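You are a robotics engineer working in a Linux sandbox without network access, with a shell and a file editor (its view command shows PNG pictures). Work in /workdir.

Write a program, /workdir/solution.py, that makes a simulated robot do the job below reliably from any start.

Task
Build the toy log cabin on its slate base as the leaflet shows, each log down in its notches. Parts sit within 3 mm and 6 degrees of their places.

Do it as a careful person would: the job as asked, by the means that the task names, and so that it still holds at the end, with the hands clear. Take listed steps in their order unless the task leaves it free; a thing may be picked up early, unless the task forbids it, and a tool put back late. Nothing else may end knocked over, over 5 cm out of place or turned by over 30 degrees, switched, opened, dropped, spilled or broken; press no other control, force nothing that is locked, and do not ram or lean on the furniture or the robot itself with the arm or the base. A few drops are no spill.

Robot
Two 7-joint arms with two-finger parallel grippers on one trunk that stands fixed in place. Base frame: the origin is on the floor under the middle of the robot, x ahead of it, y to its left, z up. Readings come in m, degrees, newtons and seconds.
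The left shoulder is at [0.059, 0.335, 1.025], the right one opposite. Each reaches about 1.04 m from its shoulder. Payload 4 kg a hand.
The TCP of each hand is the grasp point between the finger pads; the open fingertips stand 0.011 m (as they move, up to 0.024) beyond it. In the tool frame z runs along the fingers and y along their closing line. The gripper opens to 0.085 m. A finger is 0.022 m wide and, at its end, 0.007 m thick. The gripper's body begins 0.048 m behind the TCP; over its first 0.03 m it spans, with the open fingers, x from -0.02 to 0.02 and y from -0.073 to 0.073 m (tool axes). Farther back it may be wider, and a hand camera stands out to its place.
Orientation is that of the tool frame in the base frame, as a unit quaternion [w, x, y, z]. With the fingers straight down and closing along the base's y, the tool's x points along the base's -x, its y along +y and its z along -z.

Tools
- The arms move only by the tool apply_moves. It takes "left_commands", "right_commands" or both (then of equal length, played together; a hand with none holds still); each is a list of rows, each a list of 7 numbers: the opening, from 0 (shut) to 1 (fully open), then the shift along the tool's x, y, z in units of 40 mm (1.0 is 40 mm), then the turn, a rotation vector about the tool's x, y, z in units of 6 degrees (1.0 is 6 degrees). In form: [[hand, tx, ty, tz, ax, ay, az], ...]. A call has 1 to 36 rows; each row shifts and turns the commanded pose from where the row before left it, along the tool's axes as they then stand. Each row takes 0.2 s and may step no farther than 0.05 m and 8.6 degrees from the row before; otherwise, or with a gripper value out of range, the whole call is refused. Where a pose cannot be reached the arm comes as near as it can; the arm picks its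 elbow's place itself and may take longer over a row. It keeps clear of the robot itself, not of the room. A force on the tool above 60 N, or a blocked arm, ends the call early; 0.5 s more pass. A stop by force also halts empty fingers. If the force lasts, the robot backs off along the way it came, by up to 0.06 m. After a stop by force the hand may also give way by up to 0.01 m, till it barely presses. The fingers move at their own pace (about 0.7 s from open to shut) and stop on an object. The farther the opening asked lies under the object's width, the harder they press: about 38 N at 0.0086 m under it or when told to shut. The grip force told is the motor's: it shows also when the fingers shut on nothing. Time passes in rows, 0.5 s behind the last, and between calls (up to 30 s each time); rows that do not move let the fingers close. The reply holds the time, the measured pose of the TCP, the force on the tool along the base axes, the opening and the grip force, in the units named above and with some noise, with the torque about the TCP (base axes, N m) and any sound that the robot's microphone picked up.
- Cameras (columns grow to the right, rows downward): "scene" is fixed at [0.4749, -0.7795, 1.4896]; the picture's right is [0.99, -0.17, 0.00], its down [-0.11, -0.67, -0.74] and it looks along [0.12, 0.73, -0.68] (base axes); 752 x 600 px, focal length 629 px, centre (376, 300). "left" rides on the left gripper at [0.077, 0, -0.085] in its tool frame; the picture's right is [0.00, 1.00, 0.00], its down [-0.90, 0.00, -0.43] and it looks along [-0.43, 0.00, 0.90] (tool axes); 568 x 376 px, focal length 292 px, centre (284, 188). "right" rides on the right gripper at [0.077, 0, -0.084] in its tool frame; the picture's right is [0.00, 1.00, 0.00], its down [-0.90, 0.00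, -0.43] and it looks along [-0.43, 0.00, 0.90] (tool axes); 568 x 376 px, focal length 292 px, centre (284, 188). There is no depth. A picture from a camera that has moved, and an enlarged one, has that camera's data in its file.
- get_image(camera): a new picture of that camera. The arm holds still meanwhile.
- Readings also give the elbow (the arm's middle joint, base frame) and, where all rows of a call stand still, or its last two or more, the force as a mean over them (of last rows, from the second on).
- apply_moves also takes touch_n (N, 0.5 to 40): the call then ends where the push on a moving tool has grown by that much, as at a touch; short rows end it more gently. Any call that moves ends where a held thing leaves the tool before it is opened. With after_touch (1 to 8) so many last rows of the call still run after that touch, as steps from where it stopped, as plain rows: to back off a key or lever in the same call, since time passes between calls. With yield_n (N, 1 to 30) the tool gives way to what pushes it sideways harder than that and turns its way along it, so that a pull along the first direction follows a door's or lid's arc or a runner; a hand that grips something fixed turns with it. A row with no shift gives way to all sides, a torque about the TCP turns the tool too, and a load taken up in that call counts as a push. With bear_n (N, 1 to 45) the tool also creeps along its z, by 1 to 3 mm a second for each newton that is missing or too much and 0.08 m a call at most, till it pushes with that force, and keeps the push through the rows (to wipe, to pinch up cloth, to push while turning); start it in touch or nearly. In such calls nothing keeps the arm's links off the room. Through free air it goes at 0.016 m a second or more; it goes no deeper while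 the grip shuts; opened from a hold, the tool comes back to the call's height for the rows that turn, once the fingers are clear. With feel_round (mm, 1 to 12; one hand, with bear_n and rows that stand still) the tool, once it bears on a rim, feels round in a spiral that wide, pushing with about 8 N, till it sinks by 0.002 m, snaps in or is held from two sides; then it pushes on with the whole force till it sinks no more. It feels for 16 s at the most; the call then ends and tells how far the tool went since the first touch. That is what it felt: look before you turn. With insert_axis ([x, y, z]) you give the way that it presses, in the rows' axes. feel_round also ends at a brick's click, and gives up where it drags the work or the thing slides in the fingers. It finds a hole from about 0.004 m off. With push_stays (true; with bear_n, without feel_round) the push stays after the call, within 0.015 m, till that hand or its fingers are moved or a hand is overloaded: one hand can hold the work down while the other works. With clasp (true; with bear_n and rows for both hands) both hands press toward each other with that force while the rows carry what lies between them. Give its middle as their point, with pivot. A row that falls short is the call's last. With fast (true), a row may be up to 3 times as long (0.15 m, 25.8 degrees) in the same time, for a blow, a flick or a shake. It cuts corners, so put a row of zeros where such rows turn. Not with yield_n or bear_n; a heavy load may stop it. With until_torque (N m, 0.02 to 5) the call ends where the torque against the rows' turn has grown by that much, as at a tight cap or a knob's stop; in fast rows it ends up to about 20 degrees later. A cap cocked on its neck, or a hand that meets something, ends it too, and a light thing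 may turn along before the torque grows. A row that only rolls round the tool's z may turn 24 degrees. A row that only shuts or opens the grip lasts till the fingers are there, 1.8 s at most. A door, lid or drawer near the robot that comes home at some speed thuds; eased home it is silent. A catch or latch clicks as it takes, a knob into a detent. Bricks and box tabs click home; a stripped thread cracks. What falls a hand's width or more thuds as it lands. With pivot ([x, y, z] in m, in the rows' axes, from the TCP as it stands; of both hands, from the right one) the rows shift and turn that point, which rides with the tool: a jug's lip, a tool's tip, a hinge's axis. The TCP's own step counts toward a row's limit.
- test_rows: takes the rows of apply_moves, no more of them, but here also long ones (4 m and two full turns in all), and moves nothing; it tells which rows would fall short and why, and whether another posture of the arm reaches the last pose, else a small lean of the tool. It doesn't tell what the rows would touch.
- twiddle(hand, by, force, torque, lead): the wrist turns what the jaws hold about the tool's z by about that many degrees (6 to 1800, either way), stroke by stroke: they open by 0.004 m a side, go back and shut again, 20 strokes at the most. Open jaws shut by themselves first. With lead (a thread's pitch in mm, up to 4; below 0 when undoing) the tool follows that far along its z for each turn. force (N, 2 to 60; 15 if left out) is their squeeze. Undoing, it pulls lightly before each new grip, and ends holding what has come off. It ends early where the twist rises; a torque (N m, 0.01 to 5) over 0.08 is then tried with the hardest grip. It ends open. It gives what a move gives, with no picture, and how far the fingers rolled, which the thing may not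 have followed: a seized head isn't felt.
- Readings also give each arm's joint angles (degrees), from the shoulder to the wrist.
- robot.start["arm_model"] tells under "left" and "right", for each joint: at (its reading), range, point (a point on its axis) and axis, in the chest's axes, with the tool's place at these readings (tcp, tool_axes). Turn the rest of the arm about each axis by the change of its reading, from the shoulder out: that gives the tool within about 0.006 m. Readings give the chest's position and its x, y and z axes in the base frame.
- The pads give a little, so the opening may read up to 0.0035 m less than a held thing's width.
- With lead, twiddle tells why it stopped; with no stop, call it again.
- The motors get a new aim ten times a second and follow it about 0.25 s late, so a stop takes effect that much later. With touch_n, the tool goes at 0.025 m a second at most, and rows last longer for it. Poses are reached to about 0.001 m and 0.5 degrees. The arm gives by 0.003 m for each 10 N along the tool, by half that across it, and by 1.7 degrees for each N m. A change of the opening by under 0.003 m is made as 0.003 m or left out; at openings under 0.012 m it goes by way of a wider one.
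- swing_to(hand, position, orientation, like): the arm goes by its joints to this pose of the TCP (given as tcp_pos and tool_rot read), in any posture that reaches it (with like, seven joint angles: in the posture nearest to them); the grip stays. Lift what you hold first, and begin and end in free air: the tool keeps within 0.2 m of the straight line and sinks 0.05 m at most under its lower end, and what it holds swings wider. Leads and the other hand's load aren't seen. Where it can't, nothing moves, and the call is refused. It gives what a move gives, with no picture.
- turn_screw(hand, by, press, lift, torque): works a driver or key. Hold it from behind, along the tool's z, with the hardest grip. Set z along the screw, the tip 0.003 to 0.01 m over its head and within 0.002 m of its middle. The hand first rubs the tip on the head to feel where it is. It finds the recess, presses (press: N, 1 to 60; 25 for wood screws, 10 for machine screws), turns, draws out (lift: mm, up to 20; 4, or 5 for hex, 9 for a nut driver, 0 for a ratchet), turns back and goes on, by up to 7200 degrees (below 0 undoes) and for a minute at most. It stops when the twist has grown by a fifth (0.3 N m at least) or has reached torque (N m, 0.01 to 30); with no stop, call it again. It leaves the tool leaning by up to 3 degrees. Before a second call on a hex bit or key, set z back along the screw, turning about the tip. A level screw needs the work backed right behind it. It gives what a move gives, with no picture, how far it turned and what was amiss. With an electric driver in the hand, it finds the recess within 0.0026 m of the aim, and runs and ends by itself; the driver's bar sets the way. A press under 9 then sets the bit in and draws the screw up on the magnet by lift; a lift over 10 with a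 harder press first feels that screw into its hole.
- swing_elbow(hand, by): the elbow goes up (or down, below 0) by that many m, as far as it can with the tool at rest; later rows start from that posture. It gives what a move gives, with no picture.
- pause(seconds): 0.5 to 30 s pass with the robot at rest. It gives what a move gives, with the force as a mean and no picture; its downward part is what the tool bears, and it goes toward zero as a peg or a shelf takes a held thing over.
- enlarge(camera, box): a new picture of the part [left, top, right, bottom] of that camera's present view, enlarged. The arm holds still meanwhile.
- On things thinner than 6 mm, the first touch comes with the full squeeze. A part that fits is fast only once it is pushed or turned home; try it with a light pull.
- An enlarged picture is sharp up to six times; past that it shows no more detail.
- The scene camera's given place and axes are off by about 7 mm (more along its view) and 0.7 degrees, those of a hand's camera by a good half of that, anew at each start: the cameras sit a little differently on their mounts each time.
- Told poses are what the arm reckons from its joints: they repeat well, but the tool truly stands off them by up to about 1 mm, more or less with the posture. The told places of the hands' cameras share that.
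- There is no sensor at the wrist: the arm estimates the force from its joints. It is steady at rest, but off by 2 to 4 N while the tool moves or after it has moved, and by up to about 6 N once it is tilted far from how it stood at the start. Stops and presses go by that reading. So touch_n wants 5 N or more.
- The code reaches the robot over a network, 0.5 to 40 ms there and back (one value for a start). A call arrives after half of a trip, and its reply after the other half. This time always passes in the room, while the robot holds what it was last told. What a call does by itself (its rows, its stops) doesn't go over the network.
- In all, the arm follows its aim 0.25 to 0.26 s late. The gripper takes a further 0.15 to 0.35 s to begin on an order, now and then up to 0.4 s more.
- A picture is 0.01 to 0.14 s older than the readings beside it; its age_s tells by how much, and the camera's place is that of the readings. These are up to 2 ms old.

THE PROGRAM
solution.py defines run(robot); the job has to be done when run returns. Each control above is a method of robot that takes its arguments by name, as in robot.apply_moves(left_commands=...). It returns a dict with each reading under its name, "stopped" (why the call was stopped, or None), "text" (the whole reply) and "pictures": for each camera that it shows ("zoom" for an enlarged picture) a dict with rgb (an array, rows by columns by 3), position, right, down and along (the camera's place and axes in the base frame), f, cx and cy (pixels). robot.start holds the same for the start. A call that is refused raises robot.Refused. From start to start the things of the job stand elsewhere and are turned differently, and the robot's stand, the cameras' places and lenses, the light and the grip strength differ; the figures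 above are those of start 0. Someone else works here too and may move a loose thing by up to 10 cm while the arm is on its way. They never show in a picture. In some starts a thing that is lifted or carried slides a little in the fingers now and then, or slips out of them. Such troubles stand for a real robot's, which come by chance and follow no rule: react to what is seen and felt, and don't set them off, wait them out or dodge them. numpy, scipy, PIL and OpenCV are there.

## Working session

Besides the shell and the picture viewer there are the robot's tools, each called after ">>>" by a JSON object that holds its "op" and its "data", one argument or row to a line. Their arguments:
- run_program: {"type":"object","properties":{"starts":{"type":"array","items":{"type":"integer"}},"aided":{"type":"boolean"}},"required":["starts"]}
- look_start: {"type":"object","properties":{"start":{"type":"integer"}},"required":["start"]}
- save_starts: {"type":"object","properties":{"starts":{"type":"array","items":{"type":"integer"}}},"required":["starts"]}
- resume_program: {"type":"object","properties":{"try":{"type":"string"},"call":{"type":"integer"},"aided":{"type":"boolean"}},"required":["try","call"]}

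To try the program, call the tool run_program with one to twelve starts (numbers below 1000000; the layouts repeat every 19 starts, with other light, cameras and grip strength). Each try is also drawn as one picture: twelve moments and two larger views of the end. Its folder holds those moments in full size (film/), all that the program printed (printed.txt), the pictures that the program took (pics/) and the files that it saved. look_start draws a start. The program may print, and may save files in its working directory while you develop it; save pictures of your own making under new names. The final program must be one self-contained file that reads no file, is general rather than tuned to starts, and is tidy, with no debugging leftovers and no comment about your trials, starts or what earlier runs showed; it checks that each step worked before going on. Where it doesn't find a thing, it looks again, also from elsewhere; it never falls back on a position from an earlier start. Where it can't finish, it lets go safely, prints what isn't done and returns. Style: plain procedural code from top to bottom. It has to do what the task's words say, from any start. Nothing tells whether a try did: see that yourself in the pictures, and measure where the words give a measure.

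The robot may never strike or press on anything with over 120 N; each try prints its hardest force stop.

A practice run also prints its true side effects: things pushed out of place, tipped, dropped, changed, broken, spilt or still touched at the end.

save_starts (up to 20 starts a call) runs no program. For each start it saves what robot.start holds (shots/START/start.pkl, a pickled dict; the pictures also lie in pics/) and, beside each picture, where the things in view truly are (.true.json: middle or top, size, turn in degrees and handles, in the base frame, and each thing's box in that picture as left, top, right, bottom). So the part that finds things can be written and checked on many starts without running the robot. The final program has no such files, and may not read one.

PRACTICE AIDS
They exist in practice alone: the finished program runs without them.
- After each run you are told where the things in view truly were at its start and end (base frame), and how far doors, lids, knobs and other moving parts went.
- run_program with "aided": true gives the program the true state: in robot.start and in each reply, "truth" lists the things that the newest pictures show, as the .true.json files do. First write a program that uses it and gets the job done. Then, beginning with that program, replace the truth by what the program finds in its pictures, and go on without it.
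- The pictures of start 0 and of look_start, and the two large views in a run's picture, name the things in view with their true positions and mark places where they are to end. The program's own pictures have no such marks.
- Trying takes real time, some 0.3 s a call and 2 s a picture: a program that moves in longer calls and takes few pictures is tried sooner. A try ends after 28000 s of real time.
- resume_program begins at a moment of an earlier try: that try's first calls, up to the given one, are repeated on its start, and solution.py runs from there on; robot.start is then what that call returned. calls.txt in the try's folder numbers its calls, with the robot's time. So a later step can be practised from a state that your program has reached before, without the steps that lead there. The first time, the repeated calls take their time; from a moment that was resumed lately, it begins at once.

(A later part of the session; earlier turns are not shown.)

>>> {"op": "run_program", "data": {
  "starts": [2,5,7,10,12,15],
  "aided": true
}}

```text
start 2: the program ran to its end; ended at 638 s after 355 calls; force stops 0; side effects: none; picture: runs/019_start2/film.png
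truly, at the start (base frame, m): slate base middle [0.709, 0.046, 0.754], turned -96.0 degrees; long log middle [0.812, 0.434, 0.752], turned 0.0 degrees; stub log middle [0.539, 0.178, 0.752], turned -83.0 degrees; stub log middle [0.533, 0.081, 0.752], turned -94.0 degrees; short log middle [0.557, 0.318, 0.752], turned -88.0 degrees; short log middle [0.61, 0.308, 0.752], turned -93.0 degrees; long log middle [0.79, 0.353, 0.752], turned 12.0 degrees; stub log middle [0.552, -0.001, 0.752], turned -81.0 degrees; stub log middle [0.545, -0.093, 0.752], turned -82.0 degrees; short log middle [0.529, -0.254, 0.752], turned -86.0 degrees; short log middle [0.614, -0.253, 0.752], turned -96.0 degrees; long log middle [0.756, 0.276, 0.752], turned 4.0 degrees; long log middle [0.759, 0.22, 0.752], turned -1.0 degrees; gable middle [0.791, -0.13, 0.768], turned -6.0 degrees; gable middle [0.769, -0.227, 0.768], turned 3.0 degrees; chimney middle [0.564, -0.446, 0.811], turned 9.0 degrees
truly, at the end (base frame, m): slate base middle [0.709, 0.046, 0.754], turned -96.0 degrees; long log middle [0.667, 0.066, 0.816], turned -96.0 degrees; stub log middle [0.673, 0.13, 0.768], turned -96.0 degrees; stub log middle [0.673, 0.13, 0.792], turned -96.0 degrees; short log middle [0.718, 0.126, 0.804], turned -6.0 degrees; short log middle [0.718, 0.125, 0.78], turned -6.0 degrees; long log middle [0.756, 0.056, 0.816], turned -97.0 degrees; long log middle [0.755, 0.056, 0.792], turned -96.0 degrees; long log middle [0.755, 0.056, 0.768], turned -96.0 degrees; gable middle [0.718, 0.125, 0.844], turned -6.0 degrees; gable middle [0.704, -0.004, 0.844], turned -7.0 degrees; chimney middle [0.701, -0.042, 0.827], turned -96.0 degrees; roof panel middle [0.671, 0.066, 0.861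], turned -96.0 degrees; roof panel middle [0.75, 0.056, 0.861], turned -96.0 degrees
The cabin is built, and all parts were seen in their places.

start 5: the program ran to its end; ended at 639 s after 352 calls; force stops 0; side effects: none; picture: runs/019_start5/film.png
truly, at the start (base frame, m): slate base middle [0.71, 0.056, 0.754], turned -93.0 degrees; long log middle [0.861, 0.434, 0.752], turned 18.0 degrees; stub log middle [0.542, 0.169, 0.752], turned -100.0 degrees; stub log middle [0.57, 0.084, 0.752], turned -84.0 degrees; short log middle [0.559, 0.343, 0.752], turned -97.0 degrees; short log middle [0.618, 0.296, 0.752], turned -89.0 degrees; long log middle [0.77, 0.337, 0.752], turned 3.0 degrees; stub log middle [0.555, -0.019, 0.752], turned -98.0 degrees; stub log middle [0.557, -0.118, 0.752], turned -92.0 degrees; short log middle [0.537, -0.245, 0.752], turned -97.0 degrees; short log middle [0.603, -0.256, 0.752], turned -98.0 degrees; long log middle [0.768, 0.275, 0.752], turned -4.0 degrees; long log middle [0.765, 0.224, 0.752], turned -1.0 degrees; gable middle [0.835, -0.138, 0.768], turned 5.0 degrees; gable middle [0.731, -0.204, 0.768], turned 0.0 degrees; chimney middle [0.547, -0.406, 0.811], turned -8.0 degrees
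truly, at the end (base frame, m): slate base middle [0.71, 0.056, 0.754], turned -93.0 degrees; long log middle [0.666, 0.072, 0.816], turned -92.0 degrees; short log middle [0.714, 0.135, 0.804], turned 178.0 degrees; short log middle [0.714, 0.135, 0.78], turned -2.0 degrees; long log middle [0.756, 0.069, 0.816], turned -93.0 degrees; stub log middle [0.664, 0.008, 0.768], turned -92.0 degrees; stub log middle [0.663, 0.008, 0.792], turned -93.0 degrees; short log middle [0.708, 0.006, 0.804], turned 177.0 degrees; short log middle [0.709, 0.005, 0.78], turned 177.0 degrees; long log middle [0.756, 0.069, 0.792], turned -92.0 degrees; long log middle [0.756, 0.069, 0.768], turned -93.0 degrees; gable middle [0.714, 0.135, 0.844], turned -3.0 degrees; gable middle [0.708, 0.006, 0.844], turned -2.0 degrees; chimney middle [0.707, -0.032, 0.827], turned -93.0 degrees; roof panel middle [0.75, 0.069, 0.861], turned -93.0 degrees; roof panel middle [0.671, 0.072, 0.86], turned -93.0 degrees
The cabin is built, and all parts were seen in their places.

start 7: the program ran to its end; ended at 642 s after 346 calls; force stops 0; side effects: none; picture: runs/019_start7/film.png
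truly, at the start (base frame, m): slate base middle [0.763, 0.029, 0.754], turned -71.0 degrees; long log middle [0.773, 0.439, 0.752], turned -8.0 degrees; stub log middle [0.553, 0.173, 0.752], turned -88.0 degrees; stub log middle [0.587, 0.073, 0.752], turned -104.0 degrees; short log middle [0.547, 0.377, 0.752], turned -83.0 degrees; short log middle [0.621, 0.375, 0.752], turned -90.0 degrees; long log middle [0.782, 0.37, 0.752], turned 7.0 degrees; stub log middle [0.551, -0.03, 0.752], turned -107.0 degrees; stub log middle [0.585, -0.13, 0.752], turned -61.0 degrees; short log middle [0.561, -0.267, 0.752], turned -86.0 degrees; short log middle [0.615, -0.275, 0.752], turned -89.0 degrees; long log middle [0.771, 0.29, 0.752], turned -6.0 degrees; long log middle [0.771, 0.223, 0.752], turned -3.0 degrees; gable middle [0.755, -0.164, 0.768], turned -8.0 degrees; gable middle [0.731, -0.228, 0.768], turned -4.0 degrees; chimney middle [0.572, -0.411, 0.811], turned 16.0 degrees
truly, at the end (base frame, m): slate base middle [0.763, 0.029, 0.754], turned -71.0 degrees; long log middle [0.715, 0.029, 0.816], turned -70.0 degrees; stub log middle [0.695, 0.09, 0.792], turned -70.0 degrees; stub log middle [0.694, 0.09, 0.768], turned -70.0 degrees; short log middle [0.736, 0.105, 0.804], turned -160.0 degrees; short log middle [0.736, 0.105, 0.78], turned -160.0 degrees; long log middle [0.801, 0.059, 0.816], turned -70.0 degrees; short log middle [0.78, -0.017, 0.804], turned -160.0 degrees; short log middle [0.78, -0.017, 0.78], turned -161.0 degrees; long log middle [0.801, 0.059, 0.792], turned -71.0 degrees; long log middle [0.8, 0.058, 0.768], turned -71.0 degrees; gable middle [0.736, 0.105, 0.844], turned 19.0 degrees; gable middle [0.779, -0.018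, 0.844], turned 19.0 degrees; chimney middle [0.792, -0.053, 0.827], turned -71.0 degrees; roof panel middle [0.72, 0.031, 0.86], turned -71.0 degrees; roof panel middle [0.795, 0.056, 0.861], turned -71.0 degrees
The cabin is built, and all parts were seen in their places.

start 10: the program ran to its end; ended at 566 s after 320 calls; force stops 0; side effects: none; picture: runs/019_start10/film.png
truly, at the start (base frame, m): slate base middle [0.723, 0.042, 0.754], turned -74.0 degrees; long log middle [0.84, 0.429, 0.752], turned -14.0 degrees; stub log middle [0.559, 0.17, 0.752], turned -83.0 degrees; stub log middle [0.539, 0.068, 0.752], turned -75.0 degrees; short log middle [0.552, 0.311, 0.752], turned -96.0 degrees; short log middle [0.634, 0.354, 0.752], turned -87.0 degrees; long log middle [0.78, 0.344, 0.752], turned 5.0 degrees; stub log middle [0.549, -0.014, 0.752], turned -89.0 degrees; stub log middle [0.53, -0.116, 0.752], turned -100.0 degrees; short log middle [0.557, -0.257, 0.752], turned -84.0 degrees; short log middle [0.617, -0.299, 0.752], turned -90.0 degrees; long log middle [0.767, 0.284, 0.752], turned -1.0 degrees; long log middle [0.765, 0.224, 0.752], turned -1.0 degrees; gable middle [0.753, -0.169, 0.768], turned 4.0 degrees; gable middle [0.763, -0.226, 0.768], turned -1.0 degrees; chimney middle [0.552, -0.426, 0.811], turned 8.0 degrees
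truly, at the end (base frame, m): slate base middle [0.723, 0.042, 0.754], turned -74.0 degrees; long log middle [0.676, 0.044, 0.816], turned -74.0 degrees; stub log middle [0.658, 0.106, 0.768], turned -74.0 degrees; stub log middle [0.659, 0.106, 0.792], turned -74.0 degrees; short log middle [0.702, 0.119, 0.78], turned -164.0 degrees; short log middle [0.702, 0.119, 0.804], turned -164.0 degrees; long log middle [0.762, 0.069, 0.816], turned -74.0 degrees; stub log middle [0.692, -0.018, 0.792], turned -74.0 degrees; stub log middle [0.693, -0.018, 0.768], turned -75.0 degrees; short log middle [0.737, -0.006, 0.804], turned -165.0 degrees; short log middle [0.736, -0.006, 0.78], turned -165.0 degrees; long log middle [0.762, 0.069, 0.792], turned -74.0 degrees; gable middle [0.702, 0.119, 0.844], turned 15.0 degrees; gable middle [0.737, -0.006, 0.844], turned 15.0 degrees; chimney middle [0.747, -0.043, 0.827], turned -75.0 degrees; roof panel middle [0.681, 0.045, 0.86], turned -74.0 degrees
The cabin is built, and all parts were seen in their places.

start 12: the program ran to its end; ended at 567 s after 318 calls; force stops 0; side effects: none; picture: runs/019_start12/film.png
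truly, at the start (base frame, m): slate base middle [0.758, 0.036, 0.754], turned -106.0 degrees; long log middle [0.765, 0.401, 0.752], turned -5.0 degrees; stub log middle [0.545, 0.175, 0.752], turned -111.0 degrees; stub log middle [0.563, 0.076, 0.752], turned -105.0 degrees; short log middle [0.568, 0.341, 0.752], turned -91.0 degrees; short log middle [0.615, 0.347, 0.752], turned -89.0 degrees; long log middle [0.765, 0.348, 0.752], turned 2.0 degrees; stub log middle [0.547, -0.013, 0.752], turned -71.0 degrees; stub log middle [0.54, -0.113, 0.752], turned -91.0 degrees; short log middle [0.542, -0.263, 0.752], turned -85.0 degrees; short log middle [0.614, -0.304, 0.752], turned -85.0 degrees; long log middle [0.751, 0.271, 0.752], turned 0.0 degrees; long log middle [0.749, 0.221, 0.752], turned 3.0 degrees; gable middle [0.735, -0.174, 0.768], turned -2.0 degrees; gable middle [0.773, -0.236, 0.768], turned -1.0 degrees; chimney middle [0.608, -0.439, 0.811], turned -9.0 degrees
truly, at the end (base frame, m): slate base middle [0.758, 0.036, 0.754], turned -106.0 degrees; long log middle [0.806, 0.037, 0.816], turned -106.0 degrees; stub log middle [0.737, 0.125, 0.792], turned -105.0 degrees; stub log middle [0.736, 0.125, 0.768], turned -106.0 degrees; short log middle [0.78, 0.112, 0.804], turned -16.0 degrees; short log middle [0.78, 0.113, 0.78], turned -16.0 degrees; long log middle [0.718, 0.062, 0.816], turned 74.0 degrees; stub log middle [0.701, -0.001, 0.768], turned -105.0 degrees; stub log middle [0.701, 0.0, 0.792], turned -106.0 degrees; short log middle [0.744, -0.012, 0.804], turned -16.0 degrees; short log middle [0.744, -0.013, 0.78], turned -16.0 degrees; long log middle [0.805, 0.038, 0.792], turned 74.0 degrees; long log middle [0.805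, 0.038, 0.768], turned 74.0 degrees; gable middle [0.779, 0.112, 0.844], turned -16.0 degrees; gable middle [0.744, -0.013, 0.844], turned -16.0 degrees; chimney middle [0.734, -0.049, 0.827], turned -106.0 degrees
The cabin is built, and all parts were seen in their places.

start 15: the program ran to its end; ended at 572 s after 315 calls; force stops 0; side effects: none; picture: runs/019_start15/film.png
truly, at the start (base frame, m): slate base middle [0.757, 0.009, 0.754], turned -88.0 degrees; long log middle [0.766, 0.423, 0.752], turned -6.0 degrees; stub log middle [0.539, 0.159, 0.752], turned -95.0 degrees; stub log middle [0.605, 0.11, 0.752], turned -91.0 degrees; short log middle [0.562, 0.376, 0.752], turned -86.0 degrees; short log middle [0.627, 0.316, 0.752], turned -89.0 degrees; long log middle [0.768, 0.356, 0.752], turned 9.0 degrees; stub log middle [0.61, 0.0, 0.752], turned -115.0 degrees; stub log middle [0.574, -0.095, 0.752], turned -104.0 degrees; short log middle [0.547, -0.25, 0.752], turned -90.0 degrees; short log middle [0.607, -0.281, 0.752], turned -80.0 degrees; long log middle [0.781, 0.283, 0.752], turned 4.0 degrees; long log middle [0.732, 0.197, 0.752], turned -8.0 degrees; gable middle [0.749, -0.157, 0.768], turned 1.0 degrees; gable middle [0.784, -0.229, 0.768], turned 1.0 degrees; chimney middle [0.592, -0.434, 0.811], turned 33.0 degrees
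truly, at the end (base frame, m): slate base middle [0.757, 0.009, 0.754], turned -88.0 degrees; long log middle [0.713, 0.023, 0.816], turned -88.0 degrees; short log middle [0.755, 0.09, 0.804], turned 2.0 degrees; short log middle [0.755, 0.089, 0.78], turned -178.0 degrees; long log middle [0.802, 0.026, 0.816], turned -88.0 degrees; stub log middle [0.714, -0.042, 0.768], turned -89.0 degrees; stub log middle [0.714, -0.042, 0.792], turned -88.0 degrees; short log middle [0.759, -0.04, 0.804], turned -178.0 degrees; short log middle [0.759, -0.04, 0.78], turned 2.0 degrees; long log middle [0.802, 0.026, 0.792], turned -88.0 degrees; gable middle [0.756, 0.089, 0.844], turned 2.0 degrees; gable middle [0.759, -0.041, 0.844], turned 2.0 degrees; chimney middle [0.761, -0.079, 0.827], turned -89.0 degrees; roof panel middle [0.718, 0.023, 0.86], turned -88.0 degrees; roof panel middle [0.797, 0.026, 0.861], turned -88.0 degrees
The cabin is built, and all parts were seen in their places.
```

```bash
cd /workdir; dev/brief.sh 019_start{2,5,7,10,12,15} | cut -c1-150; grep -h SKIP runs/019*/notes.txt | head; cat dev/t25.py | head -40
```

```text
== 019_start2
98 PLAN lower left stub log left
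     103 pre 0.04 tool [-0.5 -0.2 0.1 0.0 0.0 -0.0] part [2.8 0.8 0.0 0.0 -0.0 -0.6] #5
     152 survey {} 0.74
     638 END cpu 58
== 019_start5
258 PLAN upper right stub log right
     267 pre 0.00 tool [0.0 0.2 0.5 0.0 0.0 0.0] part [-0.0 0.0 0.0 -0.0 0.0 -0.0] #30
     317 survey {} 0.7395
     639 END cpu 59
== 019_start7
208 PLAN upper back long log left
     224 blocked [-0.8 -0.7 -0.4 0.2 -0.1 -0.3]
     278 survey {} 0.7395
     642 END cpu 59
== 019_start10
144 PLAN lower left short log left
     163 load 2 0.77 0.91 tool [-0.0 -0.0 -0.1 0.1 0.1 0.0] grip [0.0 -0.1 -0.5 -1.0 -0.2 0.1] #14
     566 END cpu 52
== 019_start12
     567 END cpu 60
== 019_start15
     572 END cpu 53
import sys,re,numpy as np
np.set_printoptions(suppress=True,linewidth=200,precision=1)
def vec(l,k=0): return np.array([float(x) for x in re.findall(r'\[(.*?)\]',l)[k].replace(',',' ').split()])
rows=[]
for run in sys.argv[1:]:
    cur=None
    for l in open('runs/%s/notes.txt'%run):
        w=l.split()
        if len(w)<2: continue
        if w[1]=='stopped' and 'limit' in l: break
        if w[1]=='held': cur={'held':vec(l),'c':[],'t':w[0]}
        if cur and w[1]=='seated': cur['seated']=vec(l)
        if cur and w[1]=='centre': cur['c'].append(vec(l))
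        if cur and w[1]=='seat':
            cur['seat']=vec(l); cur['name']=re.search(r'seat (.*?) \[',l).group(1); cur['run']=run; rows.append(cur); cur=None
for kind in ('long','short','stub','gable','chimney','roof'):
    R=[r for r in rows if kind in r['name']]
    if not R: continue
    e=np.array([np.hypot(*r['seated'][:2]) for r in R]); n=np.array([len(r['c']) for r in R]); f=np.array([r['seat'][:2] for r in R])
    d=np.array([r['seat'][:2]-r['c'][-1][:2] for r in R if r['c']])
    hs=np.array([r['seated'][:3]-r['held'][:3] for r in R])
    print(kind,len(R),'seated rms %.2f'%np.sqrt((e**2).mean()),'skipped>0.8:',((e>0.8)&(n==0)).sum(),'steps',np.bincount(n),'final rms',np.sqrt((f**2).mean(0)).round(2),'max %.1f'%np.hypot(*f.T).max(),'final-centre rms',np.sqrt((d**2).mean(0)).round(2) if len(d) else '','seated-held',np.sqrt((hs**2).mean(0)).round(2))
if '-v' in ' '.join(sys.argv): pass
import os
if os.environ.get('V'):
    for r in rows:
        if np.hypot(*r['seat'][:2])>float(os.environ['V']): print(r['run'][4:],r['t'],r['name'],'seated',r['seated'][:3],'centre',*[c for c in r['c']],'final',r['seat'][:3])
```

```bash
cd /workdir && cat > dev/t25.py <<'EOF'
import sys,re,os,numpy as np
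np.set_printoptions(suppress=True,linewidth=200,precision=1)
def vec(l,k=0): return np.array([float(x) for x in re.findall(r'\[(.*?)\]',l)[k].replace(',',' ').split()])
rows=[];fin=[];chk=[]
for run in sys.argv[1:]:
    cur=None; slides=0
    for l in open('runs/%s/notes.txt'%run):
        w=l.split()
        if len(w)<2: continue
        if w[1]=='PLAN': slides=0
        if w[1] in('slide','press'): slides+=1
        if w[1]=='held': cur={'held':vec(l),'seated':vec(l),'c':[],'t':w[0],'slides':slides}
        if cur and w[1]=='seated': cur['seated']=vec(l)
        if cur and w[1]=='centre': cur['c'].append(vec(l))
        if cur and w[1]=='seat':
            cur['seat']=vec(l); cur['name']=re.search(r'seat (.*?) \[',l).group(1); cur['run']=run; rows.append(cur); cur=None
        if w[1]=='~final' and l.count('[')==2 and '[]' not in l: fin.append((run,re.search(r'final (.*?) seen',l).group(1),vec(l)[:3],vec(l,1)))
        if w[1]=='~check': chk.append((run,w[0],re.search(r'check (.*?) \[',l).group(1),vec(l),l.split(']')[1].strip()))
rms=lambda a:np.sqrt((np.array(a)**2).mean(0)).round(2).tolist()
for kind in ('long','short','stub','gable','chimney','back roof','front roof'):
    R=[r for r in rows if kind in r['name']]
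    if not R: continue
    f=np.array([r['seat'][:3] for r in R]); T=[t for t in fin if kind in t[1]]
    print(kind,len(R),'slid',sum(r['slides']>0 for r in R),'seated',rms([r['seated'][:2] for r in R]),'steps',np.bincount([len(r['c']) for r in R]),'final mean',f.mean(0),'rms',rms(f),'max %.1f'%np.linalg.norm(f,axis=1).max(), *(['| true',np.mean([t[3] for t in T],0),rms([t[3] for t in T]),'max %.1f'%max(np.linalg.norm(t[3]) for t in T)] if T else []))
V=float(os.environ.get('V',1.5))
for r in rows:
    if np.linalg.norm(r['seat'][:3])>V: print(r['run'][4:],r['t'],r['name'],'held',r['held'][:3],'seated',r['seated'][:3],'centre',*[c[:2] for c in r['c']],'final',r['seat'][:3])
for c in chk:
    if np.linalg.norm(c[3][:3])>V+0.5: print('check',*c)
EOF
python3 dev/t25.py 019_start{2,5,7,10,12,15}; awk '$1>=205 && $1<=230' runs/019_start7/notes.txt | cut -c1-260
```

```text
long 24 slid 0 seated [0.37, 0.69] steps [15  6  3] final mean [-0.1  0.3  0.1] rms [0.29, 0.49, 0.15] max 1.0 | true [-0.   0.3  0. ] [0.55, 0.61, 0.0] max 1.5
short 24 slid 0 seated [0.52, 0.42] steps [18  6] final mean [0.2 0.  0.1] rms [0.35, 0.31, 0.14] max 0.9 | true [0.4 0.1 0. ] [0.56, 0.68, 0.0] max 1.6
stub 24 slid 0 seated [0.44, 0.46] steps [18  6] final mean [0.1 0.2 0.1] rms [0.42, 0.41, 0.13] max 1.0 | true [0.1 0.2 0. ] [0.49, 0.58, 0.0] max 1.3
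gable 12 slid 0 seated [0.64, 0.57] steps [5 7] final mean [ 0.1 -0.1 -0. ] rms [0.35, 0.24, 0.12] max 0.6 | true [ 0.3 -0.2 -0.5] [0.56, 0.59, 0.5] max 1.3
chimney 6 slid 0 seated [1.01, 1.41] steps [2 2 2] final mean [ 0.2  0.1 -0. ] rms [0.43, 0.19, 0.07] max 0.7 | true [ 0.4  0.7 -0.1] [0.63, 0.91, 0.1] max 1.6
back roof 6 slid 0 seated [2.22, 0.49] steps [6] final mean [-0.   0.1  0.2] rms [0.25, 0.22, 0.26] max 0.6 | true [ 0.2 -0.1  0.3] [0.49, 0.59, 0.35] max 1.4
front roof 6 slid 0 seated [1.49, 0.29] steps [6] final mean [ 0.3 -0.1  0.2] rms [0.32, 0.47, 0.25] max 0.8 | true [ 0.4 -0.1 -0.5] [0.57, 0.79, 0.68] max 1.4
check 019_start5 632 upper right short log [-1.2  3.1  0.1  0.  -0.  -2.7] 0.60 58
check 019_start7 634 lower back long log [ 0.2 -3.3 -0.  -0.   0.   1.8] 0.88 33
check 019_start7 634 upper back long log [-1.6 -5.9 -0.   0.   0.   0.7] 0.62 29
check 019_start10 559 lower back long log [-0.4  2.7 -0.1 -0.  -0.1  1.3] 0.88 26
check 019_start10 559 upper right short log [-0.4 -4.  -0.   0.  -0.1  0.8] 0.65 43
check 019_start10 559 top back long log [-0.6  2.  -0.3  0.  -0.3  0.6] 0.85 67
check 019_start15 566 lower back long log [ 0.5 -3.9  0.  -0.  -0.1 -0.6] 0.59 41
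 208 seat lower right short log [0.2 0.4 0.2 0.1 0.0 -0.3] worst 0.22 
 208 confirm 0.94 #22
 208 ~STATE upper back long log call 108
 208 PLAN upper back long log left 2.0 [4.6 6.  6. ] [ 0.76  0.29  0.77 20.75  5.57 -7.31] [  0.8    0.06   0.81  13.88 -16.39 -72.07]  
 217 pre 0.94 tool [-0.5 -0.1 0.2 0.2 0.1 0.2] part [0.2 -0.1 -0.8 0.0 0.0 -0.1] #23
 223 grip 0.0 [-2.2, 0.4, 1.6] [-0.8 -0.7 -0.4 0.2 -0.1 -0.3] 
 224 blocked [-0.8 -0.7 -0.4 0.2 -0.1 -0.3] 
```

```bash
cd /workdir && ls runs/019_start2 | grep -v -E '^v[0-9]|^state'; ls runs/019_start2/film; cat runs/019_start2/printed.txt | tail -3; df -h /workdir | tail -1; du -sh runs
```

```text
calls.txt
film
film.png
notes.txt
pics
printed.txt
solution.py
00_0s.png
01_25s.png
02_59s.png
03_91s.png
04_117s.png
05_163s.png
06_218s.png
07_276s.png
08_341s.png
09_425s.png
10_554s.png
11_638s.png
The cabin is built, and all parts were seen in their places.
/dev/vda        252G   46G   37G  56% /
43G	runs
```

View /workdir/runs/019_start7/film.png

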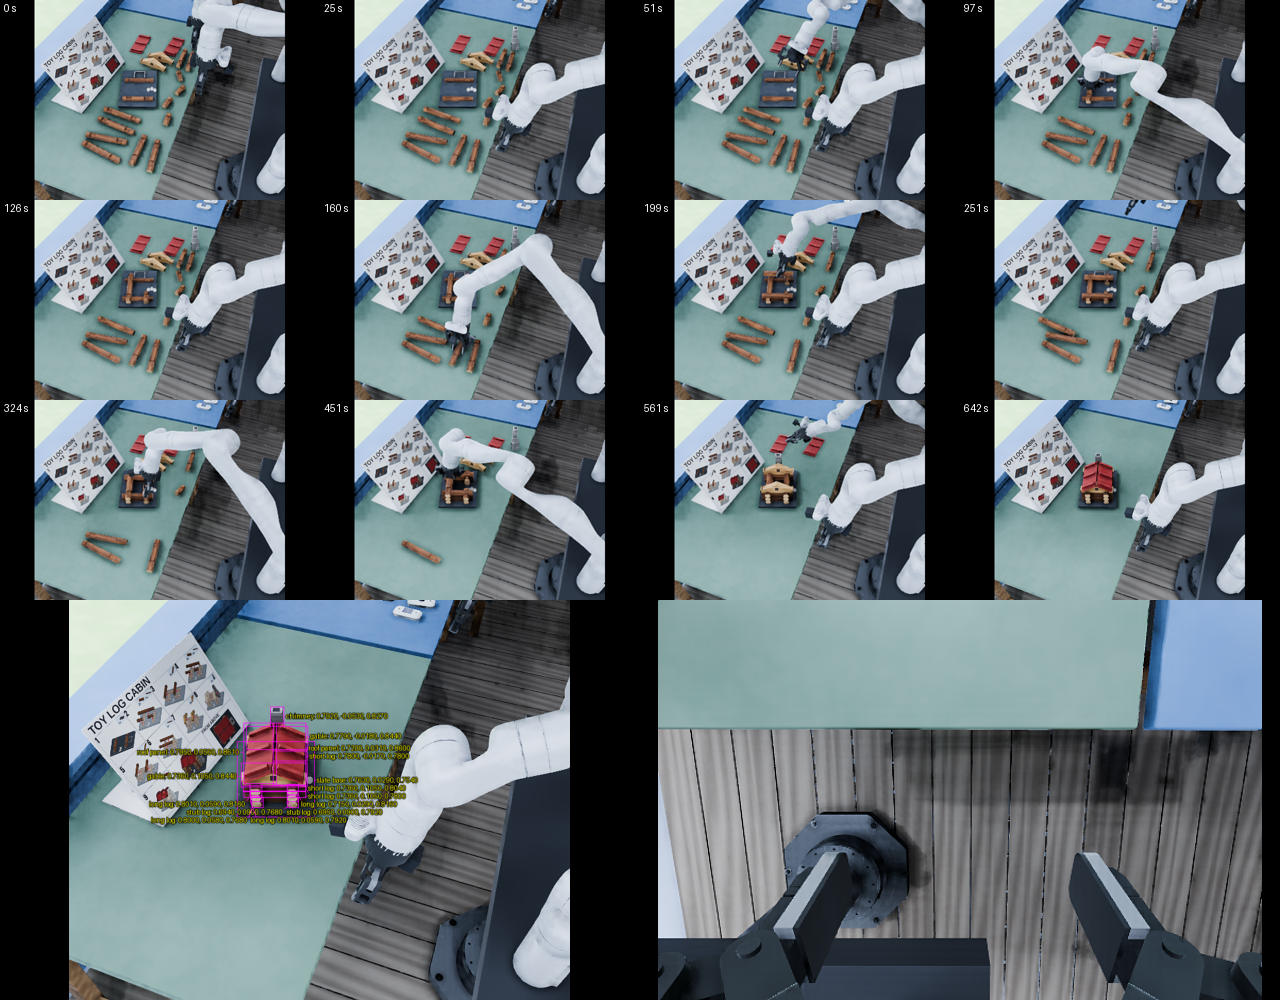

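```bash
cd /workdir && rm -f runs/0{0,1}[0-6]_*/v[0-9]*.pkl runs/00[7-9]_*/v[0-9]*.pkl runs/016_start{5,7,10,15}/v[0-9]*.jpg; du -sh runs; du -sh runs/019_start2; df -h /workdir | tail -1
```

```text
3.3G	runs
108M	runs/019_start2
/dev/vda        252G  5.3G   76G   7% /
```

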